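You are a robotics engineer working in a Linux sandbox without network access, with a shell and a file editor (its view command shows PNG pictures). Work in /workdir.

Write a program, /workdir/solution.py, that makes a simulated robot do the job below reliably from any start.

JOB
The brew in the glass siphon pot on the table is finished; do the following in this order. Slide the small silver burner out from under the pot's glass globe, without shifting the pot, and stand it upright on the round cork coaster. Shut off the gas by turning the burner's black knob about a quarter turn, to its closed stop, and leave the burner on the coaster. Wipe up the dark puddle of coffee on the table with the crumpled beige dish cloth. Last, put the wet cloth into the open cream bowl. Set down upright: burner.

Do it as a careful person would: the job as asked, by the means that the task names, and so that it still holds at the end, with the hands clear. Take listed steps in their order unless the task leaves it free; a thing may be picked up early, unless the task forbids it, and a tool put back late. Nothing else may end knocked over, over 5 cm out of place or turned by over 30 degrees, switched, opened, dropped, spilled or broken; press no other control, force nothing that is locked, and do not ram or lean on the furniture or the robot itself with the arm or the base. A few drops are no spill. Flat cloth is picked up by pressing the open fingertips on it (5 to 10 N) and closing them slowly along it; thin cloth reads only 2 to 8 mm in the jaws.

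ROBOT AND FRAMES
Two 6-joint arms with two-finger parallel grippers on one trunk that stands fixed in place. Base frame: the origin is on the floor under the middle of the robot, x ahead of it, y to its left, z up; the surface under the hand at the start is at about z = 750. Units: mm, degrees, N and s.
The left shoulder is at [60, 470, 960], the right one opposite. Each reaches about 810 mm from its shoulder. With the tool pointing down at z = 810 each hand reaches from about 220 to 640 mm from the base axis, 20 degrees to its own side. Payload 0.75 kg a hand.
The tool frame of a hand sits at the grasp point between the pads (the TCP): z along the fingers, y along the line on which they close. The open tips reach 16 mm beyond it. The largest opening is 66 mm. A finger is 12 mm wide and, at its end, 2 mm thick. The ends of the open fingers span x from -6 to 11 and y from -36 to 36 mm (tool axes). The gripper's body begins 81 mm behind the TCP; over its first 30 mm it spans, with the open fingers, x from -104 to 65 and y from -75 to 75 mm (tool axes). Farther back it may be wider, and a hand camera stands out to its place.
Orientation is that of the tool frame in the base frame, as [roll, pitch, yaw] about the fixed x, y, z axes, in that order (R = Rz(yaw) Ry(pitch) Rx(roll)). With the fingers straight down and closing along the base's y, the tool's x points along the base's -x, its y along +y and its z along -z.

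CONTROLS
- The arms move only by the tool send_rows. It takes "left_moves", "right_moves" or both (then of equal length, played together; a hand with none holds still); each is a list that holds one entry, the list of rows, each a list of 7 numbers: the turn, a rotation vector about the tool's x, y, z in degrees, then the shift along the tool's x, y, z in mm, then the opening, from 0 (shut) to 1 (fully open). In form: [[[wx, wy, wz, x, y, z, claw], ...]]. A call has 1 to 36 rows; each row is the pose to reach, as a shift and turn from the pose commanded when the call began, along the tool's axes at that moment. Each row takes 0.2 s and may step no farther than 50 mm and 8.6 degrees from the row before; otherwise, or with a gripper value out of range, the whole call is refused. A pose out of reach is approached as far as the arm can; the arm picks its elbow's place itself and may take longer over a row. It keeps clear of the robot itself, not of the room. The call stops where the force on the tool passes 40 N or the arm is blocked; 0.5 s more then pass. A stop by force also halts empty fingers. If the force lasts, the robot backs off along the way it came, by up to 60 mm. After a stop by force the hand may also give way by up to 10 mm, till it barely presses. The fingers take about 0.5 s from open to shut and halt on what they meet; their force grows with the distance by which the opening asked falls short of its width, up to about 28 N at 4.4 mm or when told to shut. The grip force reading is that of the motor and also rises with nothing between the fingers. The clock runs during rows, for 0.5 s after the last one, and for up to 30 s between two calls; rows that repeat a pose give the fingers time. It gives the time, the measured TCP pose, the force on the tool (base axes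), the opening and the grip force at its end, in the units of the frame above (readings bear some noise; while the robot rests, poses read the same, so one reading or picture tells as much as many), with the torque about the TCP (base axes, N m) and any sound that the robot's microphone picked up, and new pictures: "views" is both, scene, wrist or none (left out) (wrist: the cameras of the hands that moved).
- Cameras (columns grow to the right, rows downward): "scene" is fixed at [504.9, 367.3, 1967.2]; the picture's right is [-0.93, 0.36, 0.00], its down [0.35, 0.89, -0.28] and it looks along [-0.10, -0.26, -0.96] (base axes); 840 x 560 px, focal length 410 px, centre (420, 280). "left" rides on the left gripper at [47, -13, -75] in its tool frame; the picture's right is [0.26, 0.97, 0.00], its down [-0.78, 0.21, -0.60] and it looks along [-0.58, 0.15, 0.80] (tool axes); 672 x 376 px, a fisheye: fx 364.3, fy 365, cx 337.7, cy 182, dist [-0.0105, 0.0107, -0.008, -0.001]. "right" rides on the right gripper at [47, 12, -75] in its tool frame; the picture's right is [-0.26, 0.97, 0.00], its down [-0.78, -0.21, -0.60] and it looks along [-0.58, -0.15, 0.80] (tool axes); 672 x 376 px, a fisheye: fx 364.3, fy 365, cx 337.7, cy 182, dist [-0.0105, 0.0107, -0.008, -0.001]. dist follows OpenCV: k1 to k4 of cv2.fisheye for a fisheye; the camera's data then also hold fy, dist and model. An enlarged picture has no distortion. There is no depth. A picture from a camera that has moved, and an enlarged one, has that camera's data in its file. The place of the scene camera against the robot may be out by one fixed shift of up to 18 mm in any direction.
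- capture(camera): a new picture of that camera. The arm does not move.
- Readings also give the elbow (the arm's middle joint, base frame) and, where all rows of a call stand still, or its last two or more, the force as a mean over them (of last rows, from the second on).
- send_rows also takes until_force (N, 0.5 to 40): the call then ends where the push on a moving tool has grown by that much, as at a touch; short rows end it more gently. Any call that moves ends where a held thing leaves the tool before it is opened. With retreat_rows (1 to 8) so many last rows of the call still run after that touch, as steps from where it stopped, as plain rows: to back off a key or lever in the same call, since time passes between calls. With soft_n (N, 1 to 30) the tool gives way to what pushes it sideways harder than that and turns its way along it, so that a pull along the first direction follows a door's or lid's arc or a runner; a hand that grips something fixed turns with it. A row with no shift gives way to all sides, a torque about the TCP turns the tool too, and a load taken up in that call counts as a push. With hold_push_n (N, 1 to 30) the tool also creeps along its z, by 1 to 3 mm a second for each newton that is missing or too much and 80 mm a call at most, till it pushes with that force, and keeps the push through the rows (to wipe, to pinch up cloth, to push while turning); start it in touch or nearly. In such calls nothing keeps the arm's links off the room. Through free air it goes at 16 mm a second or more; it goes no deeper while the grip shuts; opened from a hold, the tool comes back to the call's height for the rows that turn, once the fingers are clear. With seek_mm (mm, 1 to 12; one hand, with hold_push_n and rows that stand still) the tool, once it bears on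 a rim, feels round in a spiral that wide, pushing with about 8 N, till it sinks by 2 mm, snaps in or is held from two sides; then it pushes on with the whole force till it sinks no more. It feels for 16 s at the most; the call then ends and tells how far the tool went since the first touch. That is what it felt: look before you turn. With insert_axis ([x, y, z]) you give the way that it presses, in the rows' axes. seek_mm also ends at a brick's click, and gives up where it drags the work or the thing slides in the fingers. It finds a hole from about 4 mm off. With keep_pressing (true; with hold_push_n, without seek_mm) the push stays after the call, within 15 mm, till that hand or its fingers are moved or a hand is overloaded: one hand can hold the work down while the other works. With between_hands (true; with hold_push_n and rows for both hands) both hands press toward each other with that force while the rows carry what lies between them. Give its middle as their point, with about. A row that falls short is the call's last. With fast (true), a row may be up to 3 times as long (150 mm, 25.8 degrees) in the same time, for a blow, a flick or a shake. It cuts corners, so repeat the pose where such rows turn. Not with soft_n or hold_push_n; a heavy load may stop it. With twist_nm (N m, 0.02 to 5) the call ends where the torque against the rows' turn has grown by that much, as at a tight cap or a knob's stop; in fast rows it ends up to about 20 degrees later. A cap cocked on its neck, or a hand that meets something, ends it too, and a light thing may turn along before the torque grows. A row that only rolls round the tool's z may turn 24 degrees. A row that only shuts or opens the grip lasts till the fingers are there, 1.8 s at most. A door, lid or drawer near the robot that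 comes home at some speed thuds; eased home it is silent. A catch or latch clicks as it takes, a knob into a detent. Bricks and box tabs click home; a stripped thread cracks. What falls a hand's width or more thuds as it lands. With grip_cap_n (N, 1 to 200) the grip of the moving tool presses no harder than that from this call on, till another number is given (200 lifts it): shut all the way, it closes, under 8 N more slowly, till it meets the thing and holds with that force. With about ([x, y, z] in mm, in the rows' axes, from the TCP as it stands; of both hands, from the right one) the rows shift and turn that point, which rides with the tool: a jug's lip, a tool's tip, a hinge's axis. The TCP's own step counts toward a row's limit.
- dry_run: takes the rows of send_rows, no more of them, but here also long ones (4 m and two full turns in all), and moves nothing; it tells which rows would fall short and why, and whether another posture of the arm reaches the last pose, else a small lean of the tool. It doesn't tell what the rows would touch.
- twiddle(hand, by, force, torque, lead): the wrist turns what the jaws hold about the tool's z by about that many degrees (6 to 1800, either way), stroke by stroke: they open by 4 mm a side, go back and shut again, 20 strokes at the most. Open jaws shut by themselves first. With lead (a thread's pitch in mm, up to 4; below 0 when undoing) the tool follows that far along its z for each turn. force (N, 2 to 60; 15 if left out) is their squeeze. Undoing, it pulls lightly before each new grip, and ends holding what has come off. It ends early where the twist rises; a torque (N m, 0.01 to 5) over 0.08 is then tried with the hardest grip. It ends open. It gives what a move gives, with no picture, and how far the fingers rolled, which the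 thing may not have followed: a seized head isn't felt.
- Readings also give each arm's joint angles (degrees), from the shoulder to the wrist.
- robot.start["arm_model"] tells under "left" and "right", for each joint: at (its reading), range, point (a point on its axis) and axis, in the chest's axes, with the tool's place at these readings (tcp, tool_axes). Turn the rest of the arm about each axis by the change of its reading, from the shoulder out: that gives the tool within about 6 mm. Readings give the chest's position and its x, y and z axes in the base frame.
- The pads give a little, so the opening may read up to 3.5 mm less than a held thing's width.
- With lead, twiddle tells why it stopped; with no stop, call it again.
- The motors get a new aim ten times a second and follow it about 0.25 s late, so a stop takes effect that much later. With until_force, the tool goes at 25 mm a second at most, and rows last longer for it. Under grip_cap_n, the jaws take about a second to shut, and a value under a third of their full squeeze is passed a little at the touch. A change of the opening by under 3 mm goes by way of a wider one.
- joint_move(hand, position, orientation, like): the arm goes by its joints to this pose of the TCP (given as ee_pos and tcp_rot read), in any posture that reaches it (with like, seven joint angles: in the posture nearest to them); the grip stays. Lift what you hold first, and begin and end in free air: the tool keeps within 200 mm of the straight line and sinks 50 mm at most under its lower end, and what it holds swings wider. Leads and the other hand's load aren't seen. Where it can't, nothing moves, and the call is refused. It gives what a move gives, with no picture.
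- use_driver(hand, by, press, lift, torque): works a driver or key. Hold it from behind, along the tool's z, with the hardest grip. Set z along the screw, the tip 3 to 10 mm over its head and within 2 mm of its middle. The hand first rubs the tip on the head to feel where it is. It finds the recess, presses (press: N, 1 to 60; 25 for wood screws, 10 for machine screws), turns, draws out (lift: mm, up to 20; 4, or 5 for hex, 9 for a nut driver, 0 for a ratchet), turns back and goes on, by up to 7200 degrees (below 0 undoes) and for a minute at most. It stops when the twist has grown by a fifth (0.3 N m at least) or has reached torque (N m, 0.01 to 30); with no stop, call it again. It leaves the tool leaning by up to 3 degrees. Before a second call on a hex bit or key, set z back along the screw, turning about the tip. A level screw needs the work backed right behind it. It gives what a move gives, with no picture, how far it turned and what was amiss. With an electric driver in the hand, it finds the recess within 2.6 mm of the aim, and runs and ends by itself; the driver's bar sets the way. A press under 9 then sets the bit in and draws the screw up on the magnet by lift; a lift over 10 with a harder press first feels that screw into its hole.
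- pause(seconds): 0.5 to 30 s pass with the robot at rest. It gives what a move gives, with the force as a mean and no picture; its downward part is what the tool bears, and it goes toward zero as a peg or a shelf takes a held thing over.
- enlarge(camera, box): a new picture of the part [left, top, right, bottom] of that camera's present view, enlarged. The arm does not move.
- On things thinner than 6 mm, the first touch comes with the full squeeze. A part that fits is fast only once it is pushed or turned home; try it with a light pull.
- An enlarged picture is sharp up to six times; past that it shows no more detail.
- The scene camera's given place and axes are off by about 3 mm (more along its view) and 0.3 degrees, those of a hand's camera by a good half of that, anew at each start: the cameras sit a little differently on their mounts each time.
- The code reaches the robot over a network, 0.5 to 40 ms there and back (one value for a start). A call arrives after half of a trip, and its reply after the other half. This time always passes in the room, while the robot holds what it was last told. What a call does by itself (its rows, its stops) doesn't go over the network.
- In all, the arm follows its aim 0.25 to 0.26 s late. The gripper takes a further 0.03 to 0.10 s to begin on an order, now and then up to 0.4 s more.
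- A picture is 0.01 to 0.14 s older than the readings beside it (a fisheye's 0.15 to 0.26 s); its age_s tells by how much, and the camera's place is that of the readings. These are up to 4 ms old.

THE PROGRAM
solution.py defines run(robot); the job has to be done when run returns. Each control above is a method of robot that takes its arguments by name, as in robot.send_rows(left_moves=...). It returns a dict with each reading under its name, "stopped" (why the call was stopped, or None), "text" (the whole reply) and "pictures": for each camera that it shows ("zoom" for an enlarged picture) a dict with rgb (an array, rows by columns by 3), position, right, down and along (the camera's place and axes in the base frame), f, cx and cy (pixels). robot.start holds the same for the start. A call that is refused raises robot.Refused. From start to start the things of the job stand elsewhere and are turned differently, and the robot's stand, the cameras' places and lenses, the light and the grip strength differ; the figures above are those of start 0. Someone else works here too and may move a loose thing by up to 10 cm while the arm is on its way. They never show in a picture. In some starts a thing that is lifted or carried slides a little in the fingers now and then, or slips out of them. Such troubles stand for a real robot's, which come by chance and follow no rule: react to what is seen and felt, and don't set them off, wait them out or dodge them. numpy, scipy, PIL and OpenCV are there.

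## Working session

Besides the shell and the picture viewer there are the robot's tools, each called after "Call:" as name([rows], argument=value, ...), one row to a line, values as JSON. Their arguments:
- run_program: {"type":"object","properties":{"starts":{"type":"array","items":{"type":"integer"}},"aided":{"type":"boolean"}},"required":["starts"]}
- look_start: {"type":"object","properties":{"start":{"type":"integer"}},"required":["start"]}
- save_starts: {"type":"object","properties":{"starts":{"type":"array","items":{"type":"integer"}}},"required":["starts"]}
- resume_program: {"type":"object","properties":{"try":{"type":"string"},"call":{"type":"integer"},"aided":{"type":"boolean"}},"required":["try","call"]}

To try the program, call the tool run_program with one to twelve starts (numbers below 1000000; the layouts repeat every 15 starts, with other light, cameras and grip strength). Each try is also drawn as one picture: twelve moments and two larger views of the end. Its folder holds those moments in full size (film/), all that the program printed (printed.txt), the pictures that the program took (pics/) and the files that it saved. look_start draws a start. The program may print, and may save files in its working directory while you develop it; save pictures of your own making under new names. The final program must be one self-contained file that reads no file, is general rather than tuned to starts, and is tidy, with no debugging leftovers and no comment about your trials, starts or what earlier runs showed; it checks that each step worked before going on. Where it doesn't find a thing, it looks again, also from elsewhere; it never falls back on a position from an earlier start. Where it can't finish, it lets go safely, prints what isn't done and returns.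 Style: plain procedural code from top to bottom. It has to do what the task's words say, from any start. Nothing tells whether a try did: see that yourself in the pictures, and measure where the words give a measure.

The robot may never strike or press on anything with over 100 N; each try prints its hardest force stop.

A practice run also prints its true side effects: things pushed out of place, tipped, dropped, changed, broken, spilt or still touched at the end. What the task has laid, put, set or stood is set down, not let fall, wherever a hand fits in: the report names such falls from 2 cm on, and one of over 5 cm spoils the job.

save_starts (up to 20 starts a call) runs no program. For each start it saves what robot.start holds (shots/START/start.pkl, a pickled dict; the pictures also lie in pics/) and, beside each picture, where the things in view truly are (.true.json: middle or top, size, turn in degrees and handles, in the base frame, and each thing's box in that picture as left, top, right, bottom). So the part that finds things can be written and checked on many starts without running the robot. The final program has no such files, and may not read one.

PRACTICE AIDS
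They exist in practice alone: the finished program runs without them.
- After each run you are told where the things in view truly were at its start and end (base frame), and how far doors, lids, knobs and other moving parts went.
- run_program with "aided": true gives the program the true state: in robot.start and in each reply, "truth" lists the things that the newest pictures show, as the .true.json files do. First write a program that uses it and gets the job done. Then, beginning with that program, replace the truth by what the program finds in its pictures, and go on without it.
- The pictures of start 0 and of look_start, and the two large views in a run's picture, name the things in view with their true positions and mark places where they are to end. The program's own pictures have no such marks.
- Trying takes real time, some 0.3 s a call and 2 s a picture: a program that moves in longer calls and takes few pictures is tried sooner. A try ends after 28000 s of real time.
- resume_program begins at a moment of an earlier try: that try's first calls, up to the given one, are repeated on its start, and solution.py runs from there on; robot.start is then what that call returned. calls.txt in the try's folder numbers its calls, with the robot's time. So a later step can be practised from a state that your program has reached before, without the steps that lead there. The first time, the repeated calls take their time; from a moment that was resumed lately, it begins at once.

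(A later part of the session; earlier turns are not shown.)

```bash
cd /workdir; awk '/bring_aside/{f=1} f' runs/020_start11/log.txt | grep -v "pic " | cut -c1-150 | sed -n '8,110p'
```

```text
  63.2   steer r [353.  40. 832.] err [ 0.  -1.7  1.9] F [1. 5. 1.] op 25.0 j5 -68 L [-0.3  0.6 -0.1  0. ] 
  64.6   steer r [353.  40. 830.] err [-1.3 -1.6  3.7] F [1. 5. 0.] op 25.0 j5 -68 L [-0.3  0.6 -0.1  0. ] 
  64.6 touch_down (right [353.2  39.5 847.5] R[-10.   96.4  12. ] 818.50) -> 833.70 
  66.3   grip r 0.65 op 42.9 0.1 [351.9  37.5 833.3]
  68.0   steer r [340.  35. 873.] err [ 1.  -3.6  4.7] F [  4.  16. -12.] op 42.9 j5 -68 L [ 0.2  0.6 -0.1 -0.5] 
  69.6   steer r [292.  23. 943.] err [-1.5  2.2  0.9] F [ 2. 17. -8.] op 65.9 j5 -65 L [ 0.4  0.6 -0.1 -0.2] 
  69.6 burner_in  -> ([376.7  29.2 750. ] -21.52 0.60) 
  69.6 coaster_in  -> ([415.7  13.2 756. ] 0.01) 
  74.7   steer r [396. -84. 870.] err [-2.3 -2.5  3.3] F [-14.  -7.   3.] op 65.9 j5 -52 L [ 0.4  1.   0.2 -0.2] 
  74.7 match 6 reach 36 q 0.67 [338.6  31.8 739.9] [ -2.6   2.3 -20.9] moved [-38.1   2.6 -10.1]
  85.9   steer r [353. -25. 822.] err [-0.3 -3.1 -3.3] F [ 3.  5. -8.] op 65.9 j5 -41 L [0.2 0.8 0.5 0.3] 
  85.9 match 7 reach 6 q 0.64 [345.6  31.1 739.4] [ -3.    1.6 -22.5] moved [ 7.  -0.6 -0.5]
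  91.2   steer r [353.   8. 822.] err [ 1.  -0.1 -0.3] F [ 4.  3. -6.] op 65.9 j5 -41 L [0.2 0.9 0.5 0.3] 
  91.2 match 8 reach 6 q 0.75 [346.1  28.3 740.9] [ -3.6   1.6 -21.1] moved [ 0.5 -2.8  1.6]
 100.4   steer r [350.  28. 824.] err [-0.  -2.5 -1.6] F [13. 14. -7.] op 65.9 j5 -41 L [0.  0.7 0.5 0.4] 
 100.4 match 9 reach 6 q 0.76 [346.3  27.9 741.2] [ -3.3   1.8 -21.4] moved [ 0.2 -0.5  0.2]
 109.4   steer r [351.  27. 824.] err [-0.6 -2.  -2.3] F [ 1. -0. -7.] op 65.9 j5 -41 L [-0.   0.8  0.4  0.4] 
 109.4 match 10 reach 6 q 0.79 [346.2  28.1 741.2] [ -3.3   1.8 -21.3] moved [-0.1  0.3  0. ]
 113.0   steer r [350.  27. 824.] err [ 0.1 -0.9  0.2] F [12. 13. -8.] op 65.9 j5 -41 L [-0.   0.9  0.4  0.5] 
 113.0 match 11 reach 6 q 0.78 [345.9  28.2 741.1] [ -3.2   1.9 -21.3] moved [-0.3  0.1 -0.1]
 117.4   grip r 0.00 op 25.0 19.1 [349.1  26.  823.8]
 117.4 grasp_burner  -> [345.9  28.2 741.1] [6.3s]
 119.3   steer r [349.  26. 841.] err [-2.  -1.8  0.1] F [  1.   1. -13.] op 25.0 j5 -43 L [0.1 1.  0.4 0.5] 
 119.3 slide_out  -> True 
 119.3 coaster_in  -> ([ 232. -119.  756.] 0.64) 
 130.2   steer r [ 204. -123.  841.] err [-2.9 -6.5 -1.8] F [3. 2. 2.] op 25.0 j5 -25 L [0.6 0.9 1.  0.4] 
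 130.2 burner_in  -> ([ 227.1 -131.   765.2] -30.00 0.36) 
 130.2 coaster_in  -> ([ 232. -119.  756.] 0.28) 
 139.2   steer r [ 206. -117.  841.] err [-3.6 -5.2 -0.2] F [-6. -8.  3.] op 25.0 j5 -26 L [0.6 0.8 1.  0.4] 
 139.2 burner_in  -> ([ 228.4 -121.7  766.8] -30.00 0.42) 
 139.2 coaster_in  -> ([ 231. -119.  756.] 0.33) 
 139.2 bring_over_coaster  -> True [1.7s]
 141.4   steer r [ 202. -122.  838.] err [-3.  -4.4 -0.3] F [-2. -2.  2.] op 25.0 j5 -26 L [0.6 0.8 1.  0.4] 
 142.1 SHORT ["right hand out of reach, approached as far as the arm can: row 1 (row 1: the arm would meet the robot's body; short by 6.0 mm and 1.0 d
 142.1   steer r [ 202. -122.  835.] err [-4.  -7.4  0. ] F [ 1.  2. -5.] op 25.0 j5 -26 L [0.6 0.8 1.  0.4] STOP
 142.1 touch_down (right [ 202.4 -122.3  837.6] R[-105.6  104.5   42.5] 808.60) -> 835.10 
 144.1   grip r 0.65 op 43.3 0.1 [ 197.5 -130.3  835.5]
 144.7 STOPPED send_rows stopped in row 1 (right hand): the arm was blocked (arm near the robot's body); the commanded pose is now the measured one
 144.7   steer r [ 199. -142.  876.] err [ -2.2  11.5 -40.2] F [-1.  0. -1.] op 43.3 j5 -26 L [0.6 0.8 1.  0.4] STOP
 147.1   steer r [ 208. -191.  946.] err [-3.   3.1 -2. ] F [  9.   8. -10.] op 65.9 j5 -69 L [0.1 0.8 1.  0.1] 
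 147.1 burner_in  -> ([ 223.4 -131.2  756. ] -27.76 0.52) 
 147.1 coaster_in  -> ([ 231.4 -118.2  756. ] 0.31) 
 150.2   steer r [ 256. -242.  876.] err [-2.7  2.6 -1.3] F [-9. -3.  3.] op 65.9 j5 -58 L [0.1 0.4 0.8 0.1] 
 150.2 match 12 reach 36 q 0.76 [ 183.5 -123.7  753.7] [ -1.3   3.9 -29.2] moved [-39.8   7.5  -2.3]
 154.0 SHORT ["right hand out of reach, approached as far as the arm can: row 8 (row 8: the arm would meet the robot's body; short by 14.0 mm and 1.0 
 154.0   steer r [ 206. -181.  836.] err [ 6.7 -6.6  8.7] F [-6. -8.  5.] op 65.9 j5 -46 L [0.1 0.4 0.8 0.1] STOP
 155.6   grip r 1.00 op 65.9 0.0 [ 213.2 -187.5  844.6]
 157.3   steer r [ 217. -199.  885.] err [ 1.6  3.1 -3.8] F [ -1.   2. -12.] op 65.9 j5 -49 L [-0.4  0.7  0.8  0.1] 
 159.3   steer r [ 233. -246.  955.] err [ 4.2  3.7 -0.1] F [-4.  1.  4.] op 65.9 j5 -82 L [-0.4  0.6  0.5  0.1] 
 159.3 grasp_burner  -> None [1.7s]
 159.3 burner_in  -> ([ 222.9 -131.2  756. ] -29.26 0.51) 
 159.3 coaster_in  -> ([ 230.9 -118.2  756. ] 0.30) 
 162.2   steer r [ 255. -242.  876.] err [-3.3  4.3 -2.6] F [-9. -5.  4.] op 65.9 j5 -57 L [-0.4  0.6  0.1  0.1] 
 162.2 match 13 reach 36 q 0.75 [ 184.  -123.9  753.1] [ -1.4   4.  -29.3] moved [-38.9   7.3  -2.9]
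 166.2 SHORT ["right hand out of reach, approached as far as the arm can: row 8 (row 8: the arm would meet the robot's body; short by 12.0 mm and 1.0 
 166.2   steer r [ 207. -181.  835.] err [ 8.  -2.5  6.5] F [-2. -4.  6.] op 65.9 j5 -45 L [-0.4  0.6  0.1  0.1] STOP
 167.8   grip r 1.00 op 65.9 0.1 [ 214.9 -183.8  841.7]
 169.5   steer r [ 219. -195.  882.] err [ 0.2 -3.  -1.4] F [ -1.   2. -12.] op 65.9 j5 -49 L [-0.6  0.5  0.1  0.1] 
 171.5   steer r [ 235. -243.  952.] err [2.2 0.8 1.6] F [-11.   1.   4.] op 65.9 j5 -82 L [-0.6  0.4  0.1  0.1] 
 171.5 grasp_burner  -> None [1.8s]
 171.5 burner_in  -> ([ 223.4 -131.2  756. ] -29.26 0.52) 
 171.5 coaster_in  -> ([ 231.4 -118.2  756. ] 0.30) 
 174.4   steer r [ 256. -242.  876.] err [-2.3  2.7 -0.2] F [-8. -4.  3.] op 65.9 j5 -58 L [-0.6  0.4  0.1  0.1] 
 174.4 match 14 reach 36 q 0.76 [ 183.9 -124.2  753.1] [ -1.4   3.8 -29.1] moved [-39.5   7.   -2.9]
 178.5 SHORT ["right hand out of reach, approached as far as the arm can: row 9 (row 9: the arm would meet the robot's body; short by 10.0 mm and 1.0 
 178.5   steer r [ 207. -182.  835.] err [ 6.1 -4.9  6.6] F [-6. -6.  6.] op 65.9 j5 -46 L [-0.6  0.4  0.1  0.1] STOP
 180.1   grip r 1.00 op 65.9 0.1 [ 213.  -186.1  842.1]
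 181.8   steer r [ 217. -197.  882.] err [1.8 0.8 0.2] F [ -1.   2. -12.] op 65.9 j5 -49 L [-0.6  0.6  0.1  0.1] 
 183.8   steer r [ 234. -245.  952.] err [1.6 2.1 2.5] F [-11.   0.   4.] op 65.9 j5 -82 L [-0.6  0.5  0.4  0.1] 
 183.8 grasp_burner  -> None [1.7s]
 183.8 burner_in  -> ([ 223.4 -131.2  756. ] -29.26 0.52) 
 183.8 coaster_in  -> ([ 231.4 -118.2  756. ] 0.30) 
 186.7   steer r [ 256. -242.  876.] err [-0.2  1.5 -0.1] F [-9. -4.  4.] op 65.9 j5 -58 L [-0.6  0.6  0.4  0.1] 
 186.7 match 15 reach 36 q 0.74 [ 183.6 -124.1  753. ] [ -1.3   3.8 -29.2] moved [-39.8   7.1  -3. ]
 190.6 SHORT ["right hand out of reach, approached as far as the arm can: row 9 (row 9: the arm would meet the robot's body; short by 8.0 mm and 1.0 d
 190.6   steer r [ 206. -182.  835.] err [ 7.1 -4.6  4.7] F [-6. -8.  6.] op 65.9 j5 -45 L [-0.6  0.6  0.4  0.1] STOP
 192.2   grip r 1.00 op 65.9 0.0 [ 213.6 -185.8  839.9]
 193.9   steer r [ 218. -197.  880.] err [ 0.8 -0.1  0. ] F [ -1.   2. -12.] op 65.9 j5 -49 L [-0.6  0.7  0.4  0.1] 
 195.9   steer r [ 234. -244.  950.] err [-0.2  0.8  0.7] F [-11.  -0.   4.] op 65.9 j5 -82 L [-0.6  0.3  0.5  0.1] 
 195.9 grasp_burner  -> None [1.6s]
 195.9 burner_in  -> ([ 222.9 -131.2  756. ] -29.26 0.52) 
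 195.9 coaster_in  -> ([ 230.9 -118.2  756. ] 0.30) 
 198.8   steer r [ 255. -242.  876.] err [ 3.1 -0.  -0.5] F [-9. -5.  6.] op 65.9 j5 -58 L [-0.6  0.6  0.2  0.1] 
 198.8 match 16 reach 36 q 0.77 [ 183.8 -123.7  753.5] [ -1.3   3.9 -29.3] moved [-39.1   7.5  -2.5]
 202.7 SHORT ["right hand out of reach, approached as far as the arm can: row 9 (row 9: the arm would meet the robot's body; short by 9.0 mm and 1.0 d
 202.7   steer r [ 207. -181.  836.] err [ 7.  -4.5  5.6] F [-7. -8.  6.] op 65.9 j5 -45 L [-0.6  0.6  0.2  0.1] STOP
 204.3   grip r 1.00 op 65.9 0.1 [ 213.8 -185.1  841.5]
 206.0   steer r [ 218. -196.  882.] err [1.4 0.9 0.2] F [ -1.  -0. -12.] op 65.9 j5 -49 L [-0.9  0.8  0.2  0.1] 
 208.0   steer r [ 234. -244.  952.] err [ 0.9  0.2 -0.3] F [-10.   0.   5.] op 65.9 j5 -82 L [-0.9  0.8  0.2  0.1] 
 208.0 grasp_burner  -> None [1.6s]
 208.0 burner_in  -> ([ 223.4 -131.2  756. ] -29.26 0.52) 
 208.0 coaster_in  -> ([ 231.4 -118.2  756. ] 0.30) 
 210.9   steer r [ 256. -242.  876.] err [-1.2  0.4  0.8] F [-9. -6.  5.] op 65.9 j5 -58 L [-0.9  0.7  0.2  0.1] 
 210.9 match 17 reach 36 q 0.74 [ 183.4 -124.5  753.3] [ -1.7   3.8 -29.3] moved [-40.    6.7  -2.7]
 214.9 SHORT ["right hand out of reach, approached as far as the arm can: row 9 (row 9: the arm would meet the robot's body; short by 13.0 mm and 1.0 
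 214.9   steer r [ 206. -182.  836.] err [ 7.6 -8.4  5.3] F [-3. -5.  5.] op 65.9 j5 -46 L [-0.9  0.7  0.2  0.1] STOP
 216.5   grip r 1.00 op 65.9 0.0 [ 214.1 -189.5  840.2]
 218.2   steer r [ 218. -201.  880.] err [-1.1 -1.   0.4] F [ -1.   2. -11.] op 65.9 j5 -49 L [-0.6  0.5  0.2  0.1] 
 220.2   steer r [ 235. -248.  950.] err [-1.  -0.3 -0.2] F [-11.  -0.   4.] op 65.9 j5 -82 L [-0.6  0.2  0.6  0.1] 
 220.2 grasp_burner  -> None [1.8s]
 220.2 burner_in  -> ([ 222.9 -131.2  756. ] -29.26 0.52) 
 220.2 coaster_in  -> ([ 231.9 -118.2  756. ] 0.31) 
 222.6   grip l 1.00 op 65.9 0.1 [ 360.1  579.2 1055. ]
```

```bash
cd /workdir; for s in 8 5 13; do echo == $s; grep -v "pic \|steer\|grip \|swing\|park_left\|touch_down\|match .* q 0.[5-9]" runs/020_start$s/log.txt | cut -c1-110 | sed -n '8,200p' | grep -v "bowl_in\|coaster_in\|slide_out"; done
```

```text
== 8
  51.5 bring_aside  -> True 
  59.4 SHORT ["right hand out of reach, approached as far as the arm can: row 3 (row 3: the arm would meet the
  64.4 burner_in  -> ([366.7 -10.3 750. ] -21.92 0.60) 
  96.2 grasp_burner  -> [372.8  42.  745.6] [4.5s]
 103.2 burner_in  -> ([ 250.7 -112.2  767.8] -58.50 0.21) 
 103.2 bring_over_coaster  -> True 
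 117.0 burner_in  -> ([ 242.2 -122.2  756. ] -63.07 0.25) 
 119.8 burner_in  -> ([250.7 -60.2 756. ] -37.57 0.51) [16.3s]
 161.1 grasp_burner  -> [241.1 -68.5 751.5] [4.2s]
 165.0 burner_in  -> ([ 230.5 -120.4  766.9] -30.00 0.36) 
 165.0 bring_over_coaster  -> True 
 181.4 burner_in  -> ([ 233.  -115.4  756. ] -30.56 0.51) 
 197.0 knob_angle  -> (91.50 0.63) 
 197.0 stroke_rolls  -> (-28.00 28.00) 
 221.3 turn_knob  -> ({..} [ 226.1 -117.2  757.1] R[  0.4   1.5 -32.9]) [1.8s]
 223.2 knob_angle  -> (34.50 0.68) 
 223.2 stroke_rolls  -> (-26.25 26.25) 
 241.5 turn_knob  -> ({..} [ 226.  -114.8  756.9] R[  0.9   1.4 -34.6]) [1.9s]
 243.4 knob_angle  -> (0.00 0.56) 
 252.5 burner_in  -> ([ 232.5 -111.4  756. ] -32.06 0.51) 
 252.5 puddle_in  -> <(519, 3) mean [302. 250. 750.]> 
 254.7 cloth_in  -> <(4135, 3) mean [484. 355. 760.]> 
 254.7 cloth_share  -> 0.00 
 258.0 patch_shift  -> ([ 6. -6.  0.] 0.99) 
 258.0 measure_offset  -> [ 6. -6.  0.] 
 262.6 patch_shift  -> ([0. 0. 0.] 0.93) 
 290.9 pinch_cloth  -> True 
 333.5 wipe_over  -> True 
 336.9 stains_in  -> ([] <(921, 3) mean [339. 274. 750.]>) 
 371.4 wipe_over  -> True 
 374.5 stains_in  -> ([] []) 
 404.8 lower_into_bowl  -> True 
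 407.2 cloth_in  -> None 
 407.2 cloth_share  -> 0.97 
== 5
  50.3 bring_aside  -> True 
  67.7 burner_in  -> ([425.4  89.4 750. ] -9.62 0.54) 
 101.9 grasp_burner  -> [412.4  80.4 744.7] [4.5s]
 108.6 burner_in  -> ([295.2  37.7 767.1] -24.57 0.42) 
 112.9 burner_in  -> ([291.4  40.6 768.5] -9.57 0.42) 
 112.9 bring_over_coaster  -> True [1.6s]
 128.2 burner_in  -> ([294.4  42.1 756. ] -9.49 0.62) 
 143.1 knob_angle  -> (90.00 0.68) 
 143.1 stroke_rolls  -> (-28.00 28.00) 
 174.2 turn_knob  -> ({..} [301.3  31.6 747.7] R[ 2.1  2.6 -7.5]) [2.8s]
 176.4 knob_angle  -> (31.50 0.60) 
 176.4 stroke_rolls  -> (-24.75 24.75) 
 205.4 turn_knob  -> ({..} [303.2  27.5 748.1] R[ 2.   2.7 -8.2]) [1.7s]
 207.3 knob_angle  -> (-1.50 0.53) 
 215.7 burner_in  -> ([294.9  34.6 756. ] -10.99 0.62) 
 215.7 puddle_in  -> <(508, 3) mean [360. 354. 750.]> 
 218.1 cloth_in  -> <(4190, 3) mean [541. 458. 760.]> 
 218.1 cloth_share  -> 0.00 
 222.0 patch_shift  -> ([-9. -3.  0.] 0.91) 
 222.0 measure_offset  -> [-9. -3.  0.] 
 226.6 patch_shift  -> ([ 1.5 -9.   0. ] 0.91) 
 255.4 pinch_cloth  -> True 
 296.8 wipe_over  -> True 
 300.2 stains_in  -> ([] <(391, 3) mean [417. 380. 750.]>) 
 339.3 wipe_over  -> True 
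 342.4 stains_in  -> ([] []) 
 372.7 lower_into_bowl  -> True 
 375.6 cloth_in  -> None 
 375.6 cloth_share  -> 0.91 
== 13
  41.1 burner_in  -> ([372.4  -9.1 766.2] 25.32 0.50) 
  43.3 burner_in  -> ([375.5 -11.6 767.7] 23.82 0.49) 
  43.3 bring_over_coaster  -> True [1.8s]
  57.9 burner_in  -> ([376.  -10.6 756. ] 25.49 0.63) 
  71.8 knob_angle  -> (91.50 0.75) 
  71.8 stroke_rolls  -> (-28.00 28.00) 
  95.4 turn_knob  -> ({..} [357.1 -15.9 753.6] R[ 0.5 -4.7 21.6]) [1.8s]
  97.4 knob_angle  -> (31.50 0.67) 
  97.4 stroke_rolls  -> (-24.75 24.75) 
 121.5 turn_knob  -> ({..} [355.6 -16.  753.5] R[-0.3 -3.6 21.6]) [1.8s]
 123.4 knob_angle  -> (-1.50 0.68) 
 131.5 burner_in  -> ([376.5  -7.1 756. ] 26.99 0.62) 
 131.5 puddle_in  -> <(498, 3) mean [366. 293. 750.]> 
 133.8 cloth_in  -> <(4047, 3) mean [550. 397. 760.]> 
 133.8 cloth_share  -> 0.00 
 137.5 patch_shift  -> ([-9. -3.  0.] 0.99) 
 137.5 measure_offset  -> [-9. -3.  0.] 
 142.1 patch_shift  -> ([3. 6. 0.] 0.71) 
 171.8 pinch_cloth  -> True 
 214.5 wipe_over  -> True 
 217.8 stains_in  -> ([] <(830, 3) mean [400. 319. 750.]>) 
 252.4 wipe_over  -> True 
 255.6 stains_in  -> ([] []) 
 285.8 lower_into_bowl  -> True 
 288.2 cloth_in  -> None 
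 288.2 cloth_share  -> 0.94 
```

```bash
cd /workdir; ls; ls dev; wc -l dev/*.py; cat dev/mk.sh; cat dev/core.py
```

```text
dev
pics
runs
shots
solution.py
start0
summ.py
c1.py
c10.py
c11.py
c2.py
c3.py
c4.py
c5.py
c6.py
c7.py
c8.py
c9.py
core.py
dbg.py
e1.py
e2.py
e3.py
e4.py
e5.py
e6.py
e7.py
e8.py
f1.py
f2.py
fit0.py
h1.py
h2.py
h3.py
job.py
k1.py
kin.py
lay.py
lib0.py
log.py
m1.py
mk.sh
mont.py
off.py
scene.py
shape.pkl
vis.py
x1.py
    14 dev/c1.py
    28 dev/c10.py
    12 dev/c11.py
    31 dev/c2.py
    16 dev/c3.py
    16 dev/c4.py
     9 dev/c5.py
    11 dev/c6.py
    21 dev/c7.py
    14 dev/c8.py
    31 dev/c9.py
   233 dev/core.py
    24 dev/dbg.py
    17 dev/e1.py
    21 dev/e2.py
    18 dev/e3.py
    21 dev/e4.py
    40 dev/e5.py
    63 dev/e6.py
    40 dev/e7.py
    23 dev/e8.py
    32 dev/f1.py
    27 dev/f2.py
    86 dev/fit0.py
    19 dev/h1.py
    11 dev/h2.py
    22 dev/h3.py
   573 dev/job.py
    11 dev/k1.py
    20 dev/kin.py
    15 dev/lay.py
    56 dev/lib0.py
    42 dev/log.py
    13 dev/m1.py
    14 dev/mont.py
    18 dev/off.py
   289 dev/scene.py
   295 dev/vis.py
    15 dev/x1.py
  2261 total
#!/bin/bash
cd /workdir
if [ "$1" = final ]; then cat dev/head.py dev/core.py dev/vis.py dev/scene.py dev/job.py > solution.py
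else cat dev/core.py dev/vis.py dev/scene.py dev/job.py dev/dbg.py dev/log.py $1 > solution.py; fi
python3 -c "import ast;ast.parse(open('solution.py').read())" && wc -l solution.py; date
import numpy as np
import cv2
from scipy.ndimage import map_coordinates
from scipy.optimize import least_squares
from scipy.spatial import ConvexHull
from scipy.spatial.transform import Rotation

TABLE = 750.0
JOINTS = [0, 1, 3, 4, 5, 6]
UP = np.array([0.0, 0.0, 1.0])
SHOULDER = {"left": np.array([60.0, 470.0, 960.0]), "right": np.array([60.0, -470.0, 960.0])}
state = {}


class GiveUp(Exception):
    """The job cannot be carried on."""


# ---------------------------------------------------------------- geometry

def turn(vector):
    """Rotation matrix of a rotation vector in degrees."""
    return Rotation.from_rotvec(np.asarray(vector, float), degrees=True).as_matrix()


def turn_vector(R):
    return Rotation.from_matrix(R).as_rotvec(degrees=True)


def level(heading):
    """Horizontal unit vector."""
    return np.array([np.cos(np.radians(heading)), np.sin(np.radians(heading)), 0.0])


def heading_of(v):
    return np.degrees(np.arctan2(v[1], v[0]))


def wrap(angle):
    return (angle + 180.0) % 360.0 - 180.0


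def apart(a, b):
    """Distance along the table."""
    return np.linalg.norm(np.subtract(a, b)[..., :2], axis=-1)


def at_height(p, z):
    return np.array([p[0], p[1], z], float)


def tool_axes(heading, pitch):
    """Fingers along the heading, pitched down, closing level, with the camera underneath."""
    z = level(heading) * np.cos(np.radians(pitch)) - UP * np.sin(np.radians(pitch))
    y = level(heading + 90)
    return np.column_stack([np.cross(y, z), y, z])


# ---------------------------------------------------------------- arms

def call(name, **arguments):
    reply = getattr(state["robot"], name)(**arguments)
    if "left_ee_pos" in reply:
        state["reading"] = reply
    return reply


def reading(hand, name):
    return np.array(state["reading"][hand + "_" + name], float)


def opening(hand):
    return float(reading(hand, "opening"))


def pose(hand):
    R = Rotation.from_euler("xyz", reading(hand, "tcp_rot"), degrees=True).as_matrix()
    return reading(hand, "ee_pos"), R


def forward(hand, q):
    """Tool place and axes at these joint angles, with a point and the axis of each joint."""
    model = state["model"][hand]
    R, t, points, axes = np.eye(3), np.zeros(3), [], []
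    for i in JOINTS:
        axis = np.array(model["axis"][i]) / np.linalg.norm(model["axis"][i])
        point = np.array(model["point"][i])
        points.append(R @ point + t)
        axes.append(R @ axis)
        Q = turn(axis * (q[i] - model["at"][i]))
        t, R = t + R @ (point - Q @ point), R @ Q
    tool = Rotation.from_matrix(R @ np.array(model["tool_axes"]).T).as_matrix()
    return R @ model["tcp"] + t + state["chest"], tool, np.array(points) + state["chest"], np.array(axes)


def inverse(hand, p, R, seed):
    """Joint angles near the seed for a tool pose, and by how much (mm) they miss it."""
    q, limits = np.array(seed, float), np.array(state["model"][hand]["range"])
    for _ in range(60):
        p1, R1, points, axes = forward(hand, q)
        miss = np.r_[p - p1, 200 * np.radians(turn_vector(R @ R1.T))]
        if np.linalg.norm(miss) < 0.03:
            break
        J = np.r_[np.cross(axes, p1 - points).T, 200 * axes.T]
        step = np.degrees(np.linalg.solve(J.T @ J + 25 * np.eye(6), J.T @ miss))
        q[JOINTS] += step * min(1.0, 20 / np.abs(step).max())
        q = np.clip(q, limits[:, 0], limits[:, 1])
    return q, np.linalg.norm(miss)


def rows_to(hand, poses, grip):
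    """Absolute poses as rows from the pose that was commanded last."""
    p0, R0 = state["aim"][hand]
    rows = [[*map(float, turn_vector(R0.T @ R)), *map(float, R0.T @ (p - p0)), float(grip)] for p, R in poses]
    return {hand + "_moves": [rows]}


def can_reach(hand, p, R, grip):
    """Whether the arm gets there from where it is, with the elbow still bent and clear of the robot."""
    q, miss = inverse(hand, p, R, reading(hand, "joint angles"))
    return miss < 1 and q[3] > 42 and "fall short" not in call("dry_run", **rows_to(hand, [(p, R)], grip))["text"]


def send(hand, poses, grip=None, **options):
    """Command a row of absolute poses, and keep track of the pose commanded last. False if stopped or short."""
    if grip is not None:
        state["grip"][hand] = grip
    for first in range(0, len(poses), 36):
        part = poses[first:first + 36]
        reply = call("send_rows", **rows_to(hand, part, state["grip"][hand]), **options)
        state["aim"][hand] = part[-1]
        if reply["stopped"] or "out of reach" in reply["text"]:
            try:
                swing_to(hand, *pose(hand), reading(hand, "joint angles"))
            except state["robot"].Refused:
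                state["aim"][hand] = pose(hand)
            return False
    return True


def set_grip(hand, grip, rows, **options):
    return send(hand, [state["aim"][hand]] * rows, grip, **options)


def line(start, end, mm=40.0, degrees=8.0):
    (p0, R0), (p1, R1) = start, end
    w = turn_vector(R1 @ R0.T)
    n = int(max(1, np.ceil(np.linalg.norm(p1 - p0) / mm), np.ceil(np.linalg.norm(w) / degrees)))
    return [(p0 + (p1 - p0) * i / n, turn(w * i / n) @ R0) for i in range(1, n + 1)]


def friction_leads(hand, q):
    """How far (degrees) each joint's aim has to lead before it turns backward (row 0) or forward (row 1)."""
    points = forward(hand, q)[2]
    lever = np.linalg.norm((points[4] - points[1])[:2]) / 1000
    leads = np.array([[-0.2, -5.0 * lever, -0.8, -0.3, -0.3, -0.3], [0.2, -0.6 * lever, 0.15, 0.3, 0.35, 0.3]])
    return leads + state["loaded"][hand] * np.array([[0, -0.9, -0.2, 0, 0, 0], [0, -0.2, -0.1, 0, 0, 0]])


def joints(hand):
    return inverse(hand, *pose(hand), reading(hand, "joint angles"))[0]


def glide(hand, poses, grip=None, rest=1, free=True):
    """Take the tool through these poses, with each joint's aim leading by what its friction swallows.

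    Moves in free air refine those leads. False if the move was stopped."""
    q = joints(hand)
    lead = (inverse(hand, *state["aim"][hand], q)[0] - q)[JOINTS]
    settled, way, aims = q[JOINTS], np.zeros(6, int), [state["aim"][hand]]
    for k, (p, R) in enumerate(poses):
        before, (q, miss) = q, inverse(hand, p, R, q)
        if miss > 3:
            raise GiveUp("the %s arm cannot reach %s" % (hand, np.round(p)))
        moving = np.abs(q[JOINTS] - settled) > [0.05, 0.05, 0.08, 0.2, 0.12, 0.3]
        way = np.where(moving, np.sign(q[JOINTS] - settled), way)
        settled = np.where(moving, q[JOINTS], settled)
        leads = friction_leads(hand, q) + state["learnt"][hand]
        lead = np.where(way > 0, leads[1], np.where(way < 0, leads[0], lead))
        for angles in [before, q] if k == 0 else [q]:
            led = angles.copy()
            led[JOINTS] += lead
            aims += line(aims[-1], forward(hand, led)[:2], 48.0, 8.4)
    moved = send(hand, aims[1:] + aims[-1:] * rest, grip)
    if free and moved:
        short = np.clip((q - joints(hand))[JOINTS], -0.6, 0.6) * [0.7, 0.9, 0.8, 0.5, 0.6, 0.5]
        learnt = state["learnt"][hand] + np.array([way < 0, way > 0]) * short
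        state["learnt"][hand] = np.clip(learnt, -1, 1)
    return moved


def steer(hand, p, R, grip=None, mm=30.0, degrees=6.0, within=None, **options):
    """A straight move of the tool itself; with `within`, it is repeated until the tool is that near."""
    p = np.array(p, float)
    for _ in range(6):
        if not glide(hand, line(pose(hand), (p, R), mm, degrees), grip, **options):
            return False
        if within is None or np.linalg.norm(pose(hand)[0] - p) < within:
            break
    return True


def touch_down(hand, p, R, lowest, step, lag):
    """Lower the tool from p in steps until it stays `lag` farther behind than in free air. Gives its height then."""
    behind = []
    for z in np.arange(p[2], lowest, -step):
        moved = steer(hand, at_height(p, z), R, mm=step, free=False)
        behind.append(pose(hand)[0][2] - z)
        if not moved or behind[-1] > np.clip(np.median(behind[:-1] or behind), 0, 7) + lag:
            break
    return pose(hand)[0][2]


def swing_to(hand, p, R, seed=None):
    """Go by the joints, which can also change between fingers down and fingers level."""
    if seed is None:
        waist = heading_of(p - SHOULDER[hand]) * state["model"][hand]["axis"][0][2]
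        seed = [waist, 10, 0, 110, 0, 80 if R[2, 2] < -0.8 else -40, 0]
    q, _ = inverse(hand, p, R, seed)
    call("joint_move", hand=hand, position=[float(v) for v in p], like=[float(v) for v in q],
         orientation=[float(v) for v in Rotation.from_matrix(R).as_euler("xyz", degrees=True)])
    state["aim"][hand] = (np.array(p, float), R)


def begin(robot):
    state.update(robot=robot, reading=robot.start, model=robot.start["arm_model"],
                 chest=np.array(robot.start["chest position"], float), grip={"left": 1.0, "right": 1.0},
                 lens=dict(robot.start["pictures"]), mount={"left": np.zeros(3), "right": np.zeros(3)})
    state["aim"] = {hand: pose(hand) for hand in ("left", "right")}
    state["first pose"] = dict(state["aim"])
    state["loaded"] = {"left": False, "right": False}
    state["learnt"] = {hand: np.zeros((2, 6)) for hand in ("left", "right")}
```

```bash
cd /workdir; sed -n 1,330p dev/job.py
```

```text
# ---------------------------------------------------------------- finding things

POT_VIEWS, CLOTH_VIEWS = (20, 50, -80), (-80, 60, -60, 25)


def over(place):
    """Fingers down, for the left hand at this place."""
    return tool_axes(heading_of(place - SHOULDER["left"]), 90)


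def park_left(heading):
    p = SHOULDER["left"] + 320 * level(heading) + 100 * UP
    if np.linalg.norm(pose("left")[0] - p) > 30:
        swing_to("left", p, over(p))


def park_right():
    p = SHOULDER["right"] + 400 * level(10) + 60 * UP
    if np.linalg.norm(pose("right")[0] - p) > 30:
        swing_to("right", p, tool_axes(10, 10))


def search(name, finder, headings):
    """Look over the table, with the left arm moved to one heading after another, until the finder has an answer."""
    for heading in headings:
        park_left(heading)
        found = finder(capture("scene"))
        if found is not None:
            return found
    raise GiveUp("the %s cannot be found" % name)


def find_pot(picture):
    axis, score = chamber_in(picture)
    if score < 0.2:
        return None
    axis, yaw, score = foot_in(scene_zoom(axis + 20 * UP, 110), axis)
    return (axis, yaw) if score > 0.8 else None


def find_coaster(picture):
    place, score = coaster_in(picture, WORK_MIDDLE, WORK_HALF, 3.0)
    if score < 0.1:
        return None
    place, score = coaster_in(scene_zoom(place, 110), place, 12, 1.0)
    return place if score > 0.15 else None


def find_bowl(picture):
    place, score = bowl_in(picture, WORK_MIDDLE, WORK_HALF, 3.0)
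    return place if score > 0.25 else None


def see_burner(hand, bodies, reach, radius, height, yaws=(0,)):
    """The bodies as the hand's camera finds them, or None."""
    picture = close_up(hand, ball(bodies[0][1] + height * UP, radius))
    hidden = finger_mask(picture, hand)
    for wider in (0, 10):
        found, quality = match(picture, bodies, reach + wider, hidden, yaws)
        if quality > 0.42:
            return found
    return None


# ---------------------------------------------------------------- the burner

HEAD = np.array([0.0, 0.0, 76.5])
HEAD_IN_HAND = np.array([0.5, 0.0, 8.0])
# While sliding out: distance from the pot's axis and the height that the globe allows there.
WAY_OUT = [(0, 1.5), (4, 2), (16, 3.5), (30, 6), (44, 11), (60, 15), (100, 17)]
CARRY_HEIGHT = TABLE + 17
# Only a level hand fits under the globe, and only a steep one clears the robot's base short of this x.
LEVEL, STEEP, BASE_CLEAR = 8, 45, 340


def wanted_yaw(coaster):
    """The knob is to point at the left arm, but farther outward where that hand would meet the robot's base."""
    return min(heading_of(SHOULDER["left"] - coaster), 60 + max(coaster[0] - 245, 0) / 2.35) - 90


def head_pose(burner, heading, pitch, back):
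    """The right hand's pose for pinching the burner's head, drawn back by some mm."""
    _, p, R = burner
    axes = Rotation.align_vectors([R[:, 2]], [UP])[0].as_matrix() @ tool_axes(heading, pitch)
    return p + R @ HEAD - back * level(heading) - axes @ HEAD_IN_HAND, axes


def leave_burner(pot):
    """Let go, and draw the right hand back from under the globe, or else up."""
    set_grip("right", max(state["grip"]["right"], 0.65), 5)
    state["loaded"]["right"] = False
    p, R = pose("right")
    heading = heading_of(R[:, 2])
    back, up = (55, 12) if apart(p, pot) < 110 else (12, 40)
    steer("right", p - back * level(heading) + up * UP, R, mm=12)
    steer("right", p - (back + 50) * level(heading) + 110 * UP, tool_axes(heading, 15), 1.0)


def grasp_burner(place, yaw, heading, pitch, pot):
    """Pinch the burner's head. Gives the burner's foot as the right arm has it, or None with the hand drawn back."""
    under_pot = apart(place, pot) < 3
    expected = [(parts, place, turn(UP * yaw)) for parts in ([BURNER, POT] if under_pot else [BURNER])]
    height, look = (90, 22) if pitch == LEVEL else (120, 38)
    if np.linalg.norm(pose("right")[0] - place) > 260:
        swing_to("right", place - 200 * level(heading) + 200 * UP, tool_axes(heading, 15))
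    for back, up, aside in ((115, 0, 0), (135, -8, 10), (125, 15, -10)):
        steer("right", place - back * level(heading + aside) + (height + up) * UP, tool_axes(heading + aside, look), 1.0, rest=2)
        bodies = see_burner("right", expected, 36, 95, 85 if under_pot else 50, (0,) if under_pot else (-10, 0, 10))
        if bodies:
            break
    else:
        return None
    for back in (55, 22, 0, 0, 0):
        if not steer("right", *head_pose(bodies[0], heading, pitch, back), mm=12, within=1.2, rest=2):
            break
        bodies = see_burner("right", bodies, 6, 55, 75 if pitch == LEVEL else 60)
        if not bodies:
            break
        off = head_pose(bodies[0], heading, pitch, 0)[0] - pose("right")[0]
        if np.linalg.norm(off * [0.6, 0.6, 1]) < 1.6:
            set_grip("right", 0.0, 8, grip_cap_n=22)
            if 21 < opening("right") < 30:
                return bodies[0][1]
            break
    leave_burner(pot)
    return None


def carry_burner(load, foot, yaw, **options):
    """Bring the held burner's foot to a place in the scene. False if stopped, or if it has left the fingers."""
    Q = turn(UP * (yaw - load["yaw"]))
    moved = steer("right", foot + load["offset"] + Q @ load["hand"], Q @ load["axes"], **options)
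    return moved and opening("right") > 8


def held_burner(load):
    """Foot and yaw of the burner in the scene, as long as it sits in the right hand."""
    p, R = pose("right")
    turned = turn_vector(R @ load["axes"].T)[2]
    return p - turn(UP * turned) @ load["hand"] - load["offset"], load["yaw"] + turned


def next_yaw(load, job, most):
    yaw = held_burner(load)[1]
    return yaw + np.clip(wrap(wanted_yaw(job["coaster"]) - yaw), -most, most)


def slide_out(load, job):
    """Draw the burner out through the open side of the pot's foot; elsewhere, just lift it a little."""
    foot, yaw = held_burner(load)
    if apart(foot, job["pot"]) > 90:
        return carry_burner(load, at_height(foot, CARRY_HEIGHT), yaw, mm=4)
    out = -level(job["pot yaw"])
    return all(carry_burner(load, job["pot"] + distance * out + height * UP, yaw, mm=4)
               for distance, height in WAY_OUT if distance > (foot - job["pot"]) @ out + 2)


def bring_aside(load, job):
    """Carry the burner to a free spot, where it can be taken anew from above."""
    spots = [job["pot"] - 160 * level(job["pot yaw"] + aside) for aside in (0, -15, 15, -30, 30, -45)]
    spot = max(spots, key=lambda spot: min(apart(spot, job["coaster"]), 110))
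    return carry_burner(load, at_height(spot, CARRY_HEIGHT), next_yaw(load, job, 22), mm=10, degrees=3, rest=2)


def bring_over_coaster(load, job):
    """Carry the burner low to the coaster and centre it there by the scene camera."""
    yaw = next_yaw(load, job, 45)
    for attempt in range(6):
        if not carry_burner(load, at_height(job["coaster"], CARRY_HEIGHT), yaw, mm=15, degrees=3, within=2, rest=2):
            return False
        foot = held_burner(load)[0]
        picture = scene_zoom(job["coaster"], 110)
        burner, seen_yaw, score = burner_in(picture, foot, yaw, 27)
        askew = wrap(seen_yaw - yaw) if score > 0.33 else 0.0
        if score > 0.33:
            load["offset"] = load["offset"] + at_height(foot - burner, 0)
            load["yaw"] += askew
        coaster, score = coaster_in(picture, job["coaster"], 30, 1.0, inner=42)
        if score > 0.12:
            job["coaster"] = coaster
        else:
            glance_at_coaster(job)
        if apart(held_burner(load)[0], job["coaster"]) < 3.5 + attempt and abs(askew) < 5 + 2 * attempt:
            break
    return True


def glance_at_coaster(job):
    """Follow the coaster if it has been moved, as far as the arms let it show."""
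    coaster, score = coaster_in(capture("scene"), job["coaster"], 120, 2.0)
    if score > 0.15:
        job["coaster"] = coaster


def move_burner(job):
    """Take the burner once, and stand it on the coaster or, where that needs a steep hand, on the way there."""
    place, yaw = job["burner"]
    radial = heading_of(place - SHOULDER["right"])
    if apart(place, job["pot"]) < 130:
        heading, pitch = job["pot yaw"] + np.clip(wrap(radial - 10 - job["pot yaw"]), -35, 35), LEVEL
    elif min(place[0], job["coaster"][0]) > BASE_CLEAR:
        heading, pitch = radial - 10, LEVEL
    else:
        heading, pitch = radial + 42, STEEP
    foot = grasp_burner(place, yaw, heading, pitch, job["pot"])
    if foot is None:
        return
    p, R = pose("right")
    load = {"hand": p - foot, "axes": R, "yaw": yaw, "offset": foot - place}
    state["loaded"]["right"] = True
    if slide_out(load, job):
        glance_at_coaster(job)
        if pitch == LEVEL and job["coaster"][0] < BASE_CLEAR:
            bring_aside(load, job)
        else:
            bring_over_coaster(load, job)
    job["burner"] = held_burner(load)
    if opening("right") > 8:
        p, R = pose("right")
        touch_down("right", p - 3 * UP, R, p[2] - 32, 2.5, 3.0)
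    leave_burner(job["pot"])


def locate_burner(job):
    """Note where the burner now stands, and make sure of the coaster if the burner should be on it."""
    place, yaw = job["burner"]
    place = at_height(place, COASTER_TOP if apart(place, job["coaster"]) < 60 else TABLE)
    picture = scene_zoom(place, 110)
    found, found_yaw, score = burner_in(picture, place, yaw, 36)
    if score < 0.4:
        park_right()
        picture = scene_zoom(place, 190)
        found, found_yaw, score = burner_in(picture, place, yaw, 110, 180)
    if score >= 0.4:
        job["burner"] = found, found_yaw
    elif apart(place, job["pot"]) < 130:
        job["pot"], job["pot yaw"] = search("pot", find_pot, POT_VIEWS)
        job["burner"] = (job["pot"], job["pot yaw"]) if apart(place, job["pot"]) < 12 else (place, yaw)
    else:
        raise GiveUp("the burner is not seen upright")
    coaster, score = coaster_in(picture, job["burner"][0], 30, 1.0, inner=42)
    if score > 0.12:
        job["coaster"] = coaster
    elif apart(job["burner"][0], job["coaster"]) < 60:
        park_right()
        job["coaster"] = search("coaster", find_coaster, POT_VIEWS)


def burner_to_coaster(job, mm, degrees):
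    """Move the burner until it is seen upright that near to the coaster's middle and to the wanted yaw."""
    for attempt in range(8):
        place, yaw = job["burner"]
        if apart(place, job["coaster"]) < mm + attempt and abs(wrap(yaw - wanted_yaw(job["coaster"]))) < degrees + attempt:
            park_right()
            return
        move_burner(job)
        locate_burner(job)
    raise GiveUp("the burner does not get onto the coaster")


# ---------------------------------------------------------------- the knob

KNOB_IN_HAND = np.array([3.0, 0.0, 12.5])
KNOB_READY = SHOULDER["left"] + 420 * level(-70) + 20 * UP, tool_axes(-70, 10)


def knob_pose(burner, back, roll):
    """The left hand's pose for pinching the knob, drawn back by some mm and rolled about the knob's axis."""
    _, p, R = burner
    axes = R @ turn([0, -roll, 0]) @ tool_axes(-90, 25)
    return p + R @ [0, 38.5 + back, 39 + 0.4 * back] - axes @ KNOB_IN_HAND, axes


def see_knob(burner):
    """The burner as the left camera finds it now, and its knob's angle; None if either is unclear."""
    bodies = see_burner("left", [burner], 6, 55, 45)
    if not bodies:
        return None, None
    _, p, R = bodies[0]
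    angle, score = knob_angle(close_up("left", ball(p + R @ [0, 45, 39], 20)), bodies[0])
    return bodies[0], angle if score > 0.42 else None


def stroke_rolls(burner, stroke):
    """The first and last roll of a stroke, shifted or cut to what the arm can reach beside the robot's base."""
    poses = {roll: knob_pose(burner, 0, roll) for roll in range(-35, 36, 7)}
    free = [roll for roll, (p, R) in poses.items() if can_reach("left", p - [5, 0, 0], R, 0.55)]
    if len(free) < 3:
        raise GiveUp("the knob is out of the left hand's reach")
    first = max(free[0], min(-stroke / 2, free[-1] - stroke))
    return first, min(first + stroke, free[-1])


def turn_knob(burner, first, last, force):
    """One stroke toward the closed stop. The grip is light, so that it slips at the stop. Gives the burner or None."""
    for back in (15, 0, 0, 0):
        if not steer("left", *knob_pose(burner, back, first), 0.55, mm=12, within=1.2, rest=2):
            return None
        bodies = see_burner("left", [burner], 6, 55, 45)
        if not bodies:
            return None
        burner = bodies[0]
        if np.linalg.norm(knob_pose(burner, 0, first)[0] - pose("left")[0]) < 2.3:
            set_grip("left", 0.0, 7, grip_cap_n=force)
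            if 12 < opening("left") < 20:
                for rolls in np.linspace(first, last, 15)[1:].reshape(2, 7):
                    if not glide("left", [knob_pose(burner, 0, roll) for roll in rolls]):
                        break
            set_grip("left", 0.55, 5)
            steer("left", *knob_pose(burner, 15, last - 4), mm=10)
            return burner
    return None


def shut_gas(job):
    """Turn the knob until a stroke has run past its stop and its blade is seen upright."""
    expected = (BURNER, job["burner"][0], turn(UP * job["burner"][1]))
    swing_to("left", *KNOB_READY)
    p, R = knob_pose(expected, 110, 0)
    steer("left", at_height(p, 930), R)
    burner, force, aimed = None, 5, None
    for attempt in range(12):
        if burner is None:
            steer("left", *knob_pose(expected, (110, 85, 125)[attempt % 3], 0), 1.0, rest=2)
            bodies = see_burner("left", [expected], 36, 85, 45, (-10, 0, 10))
            if not bodies:
                expected = look_for_burner(job)
                continue
```

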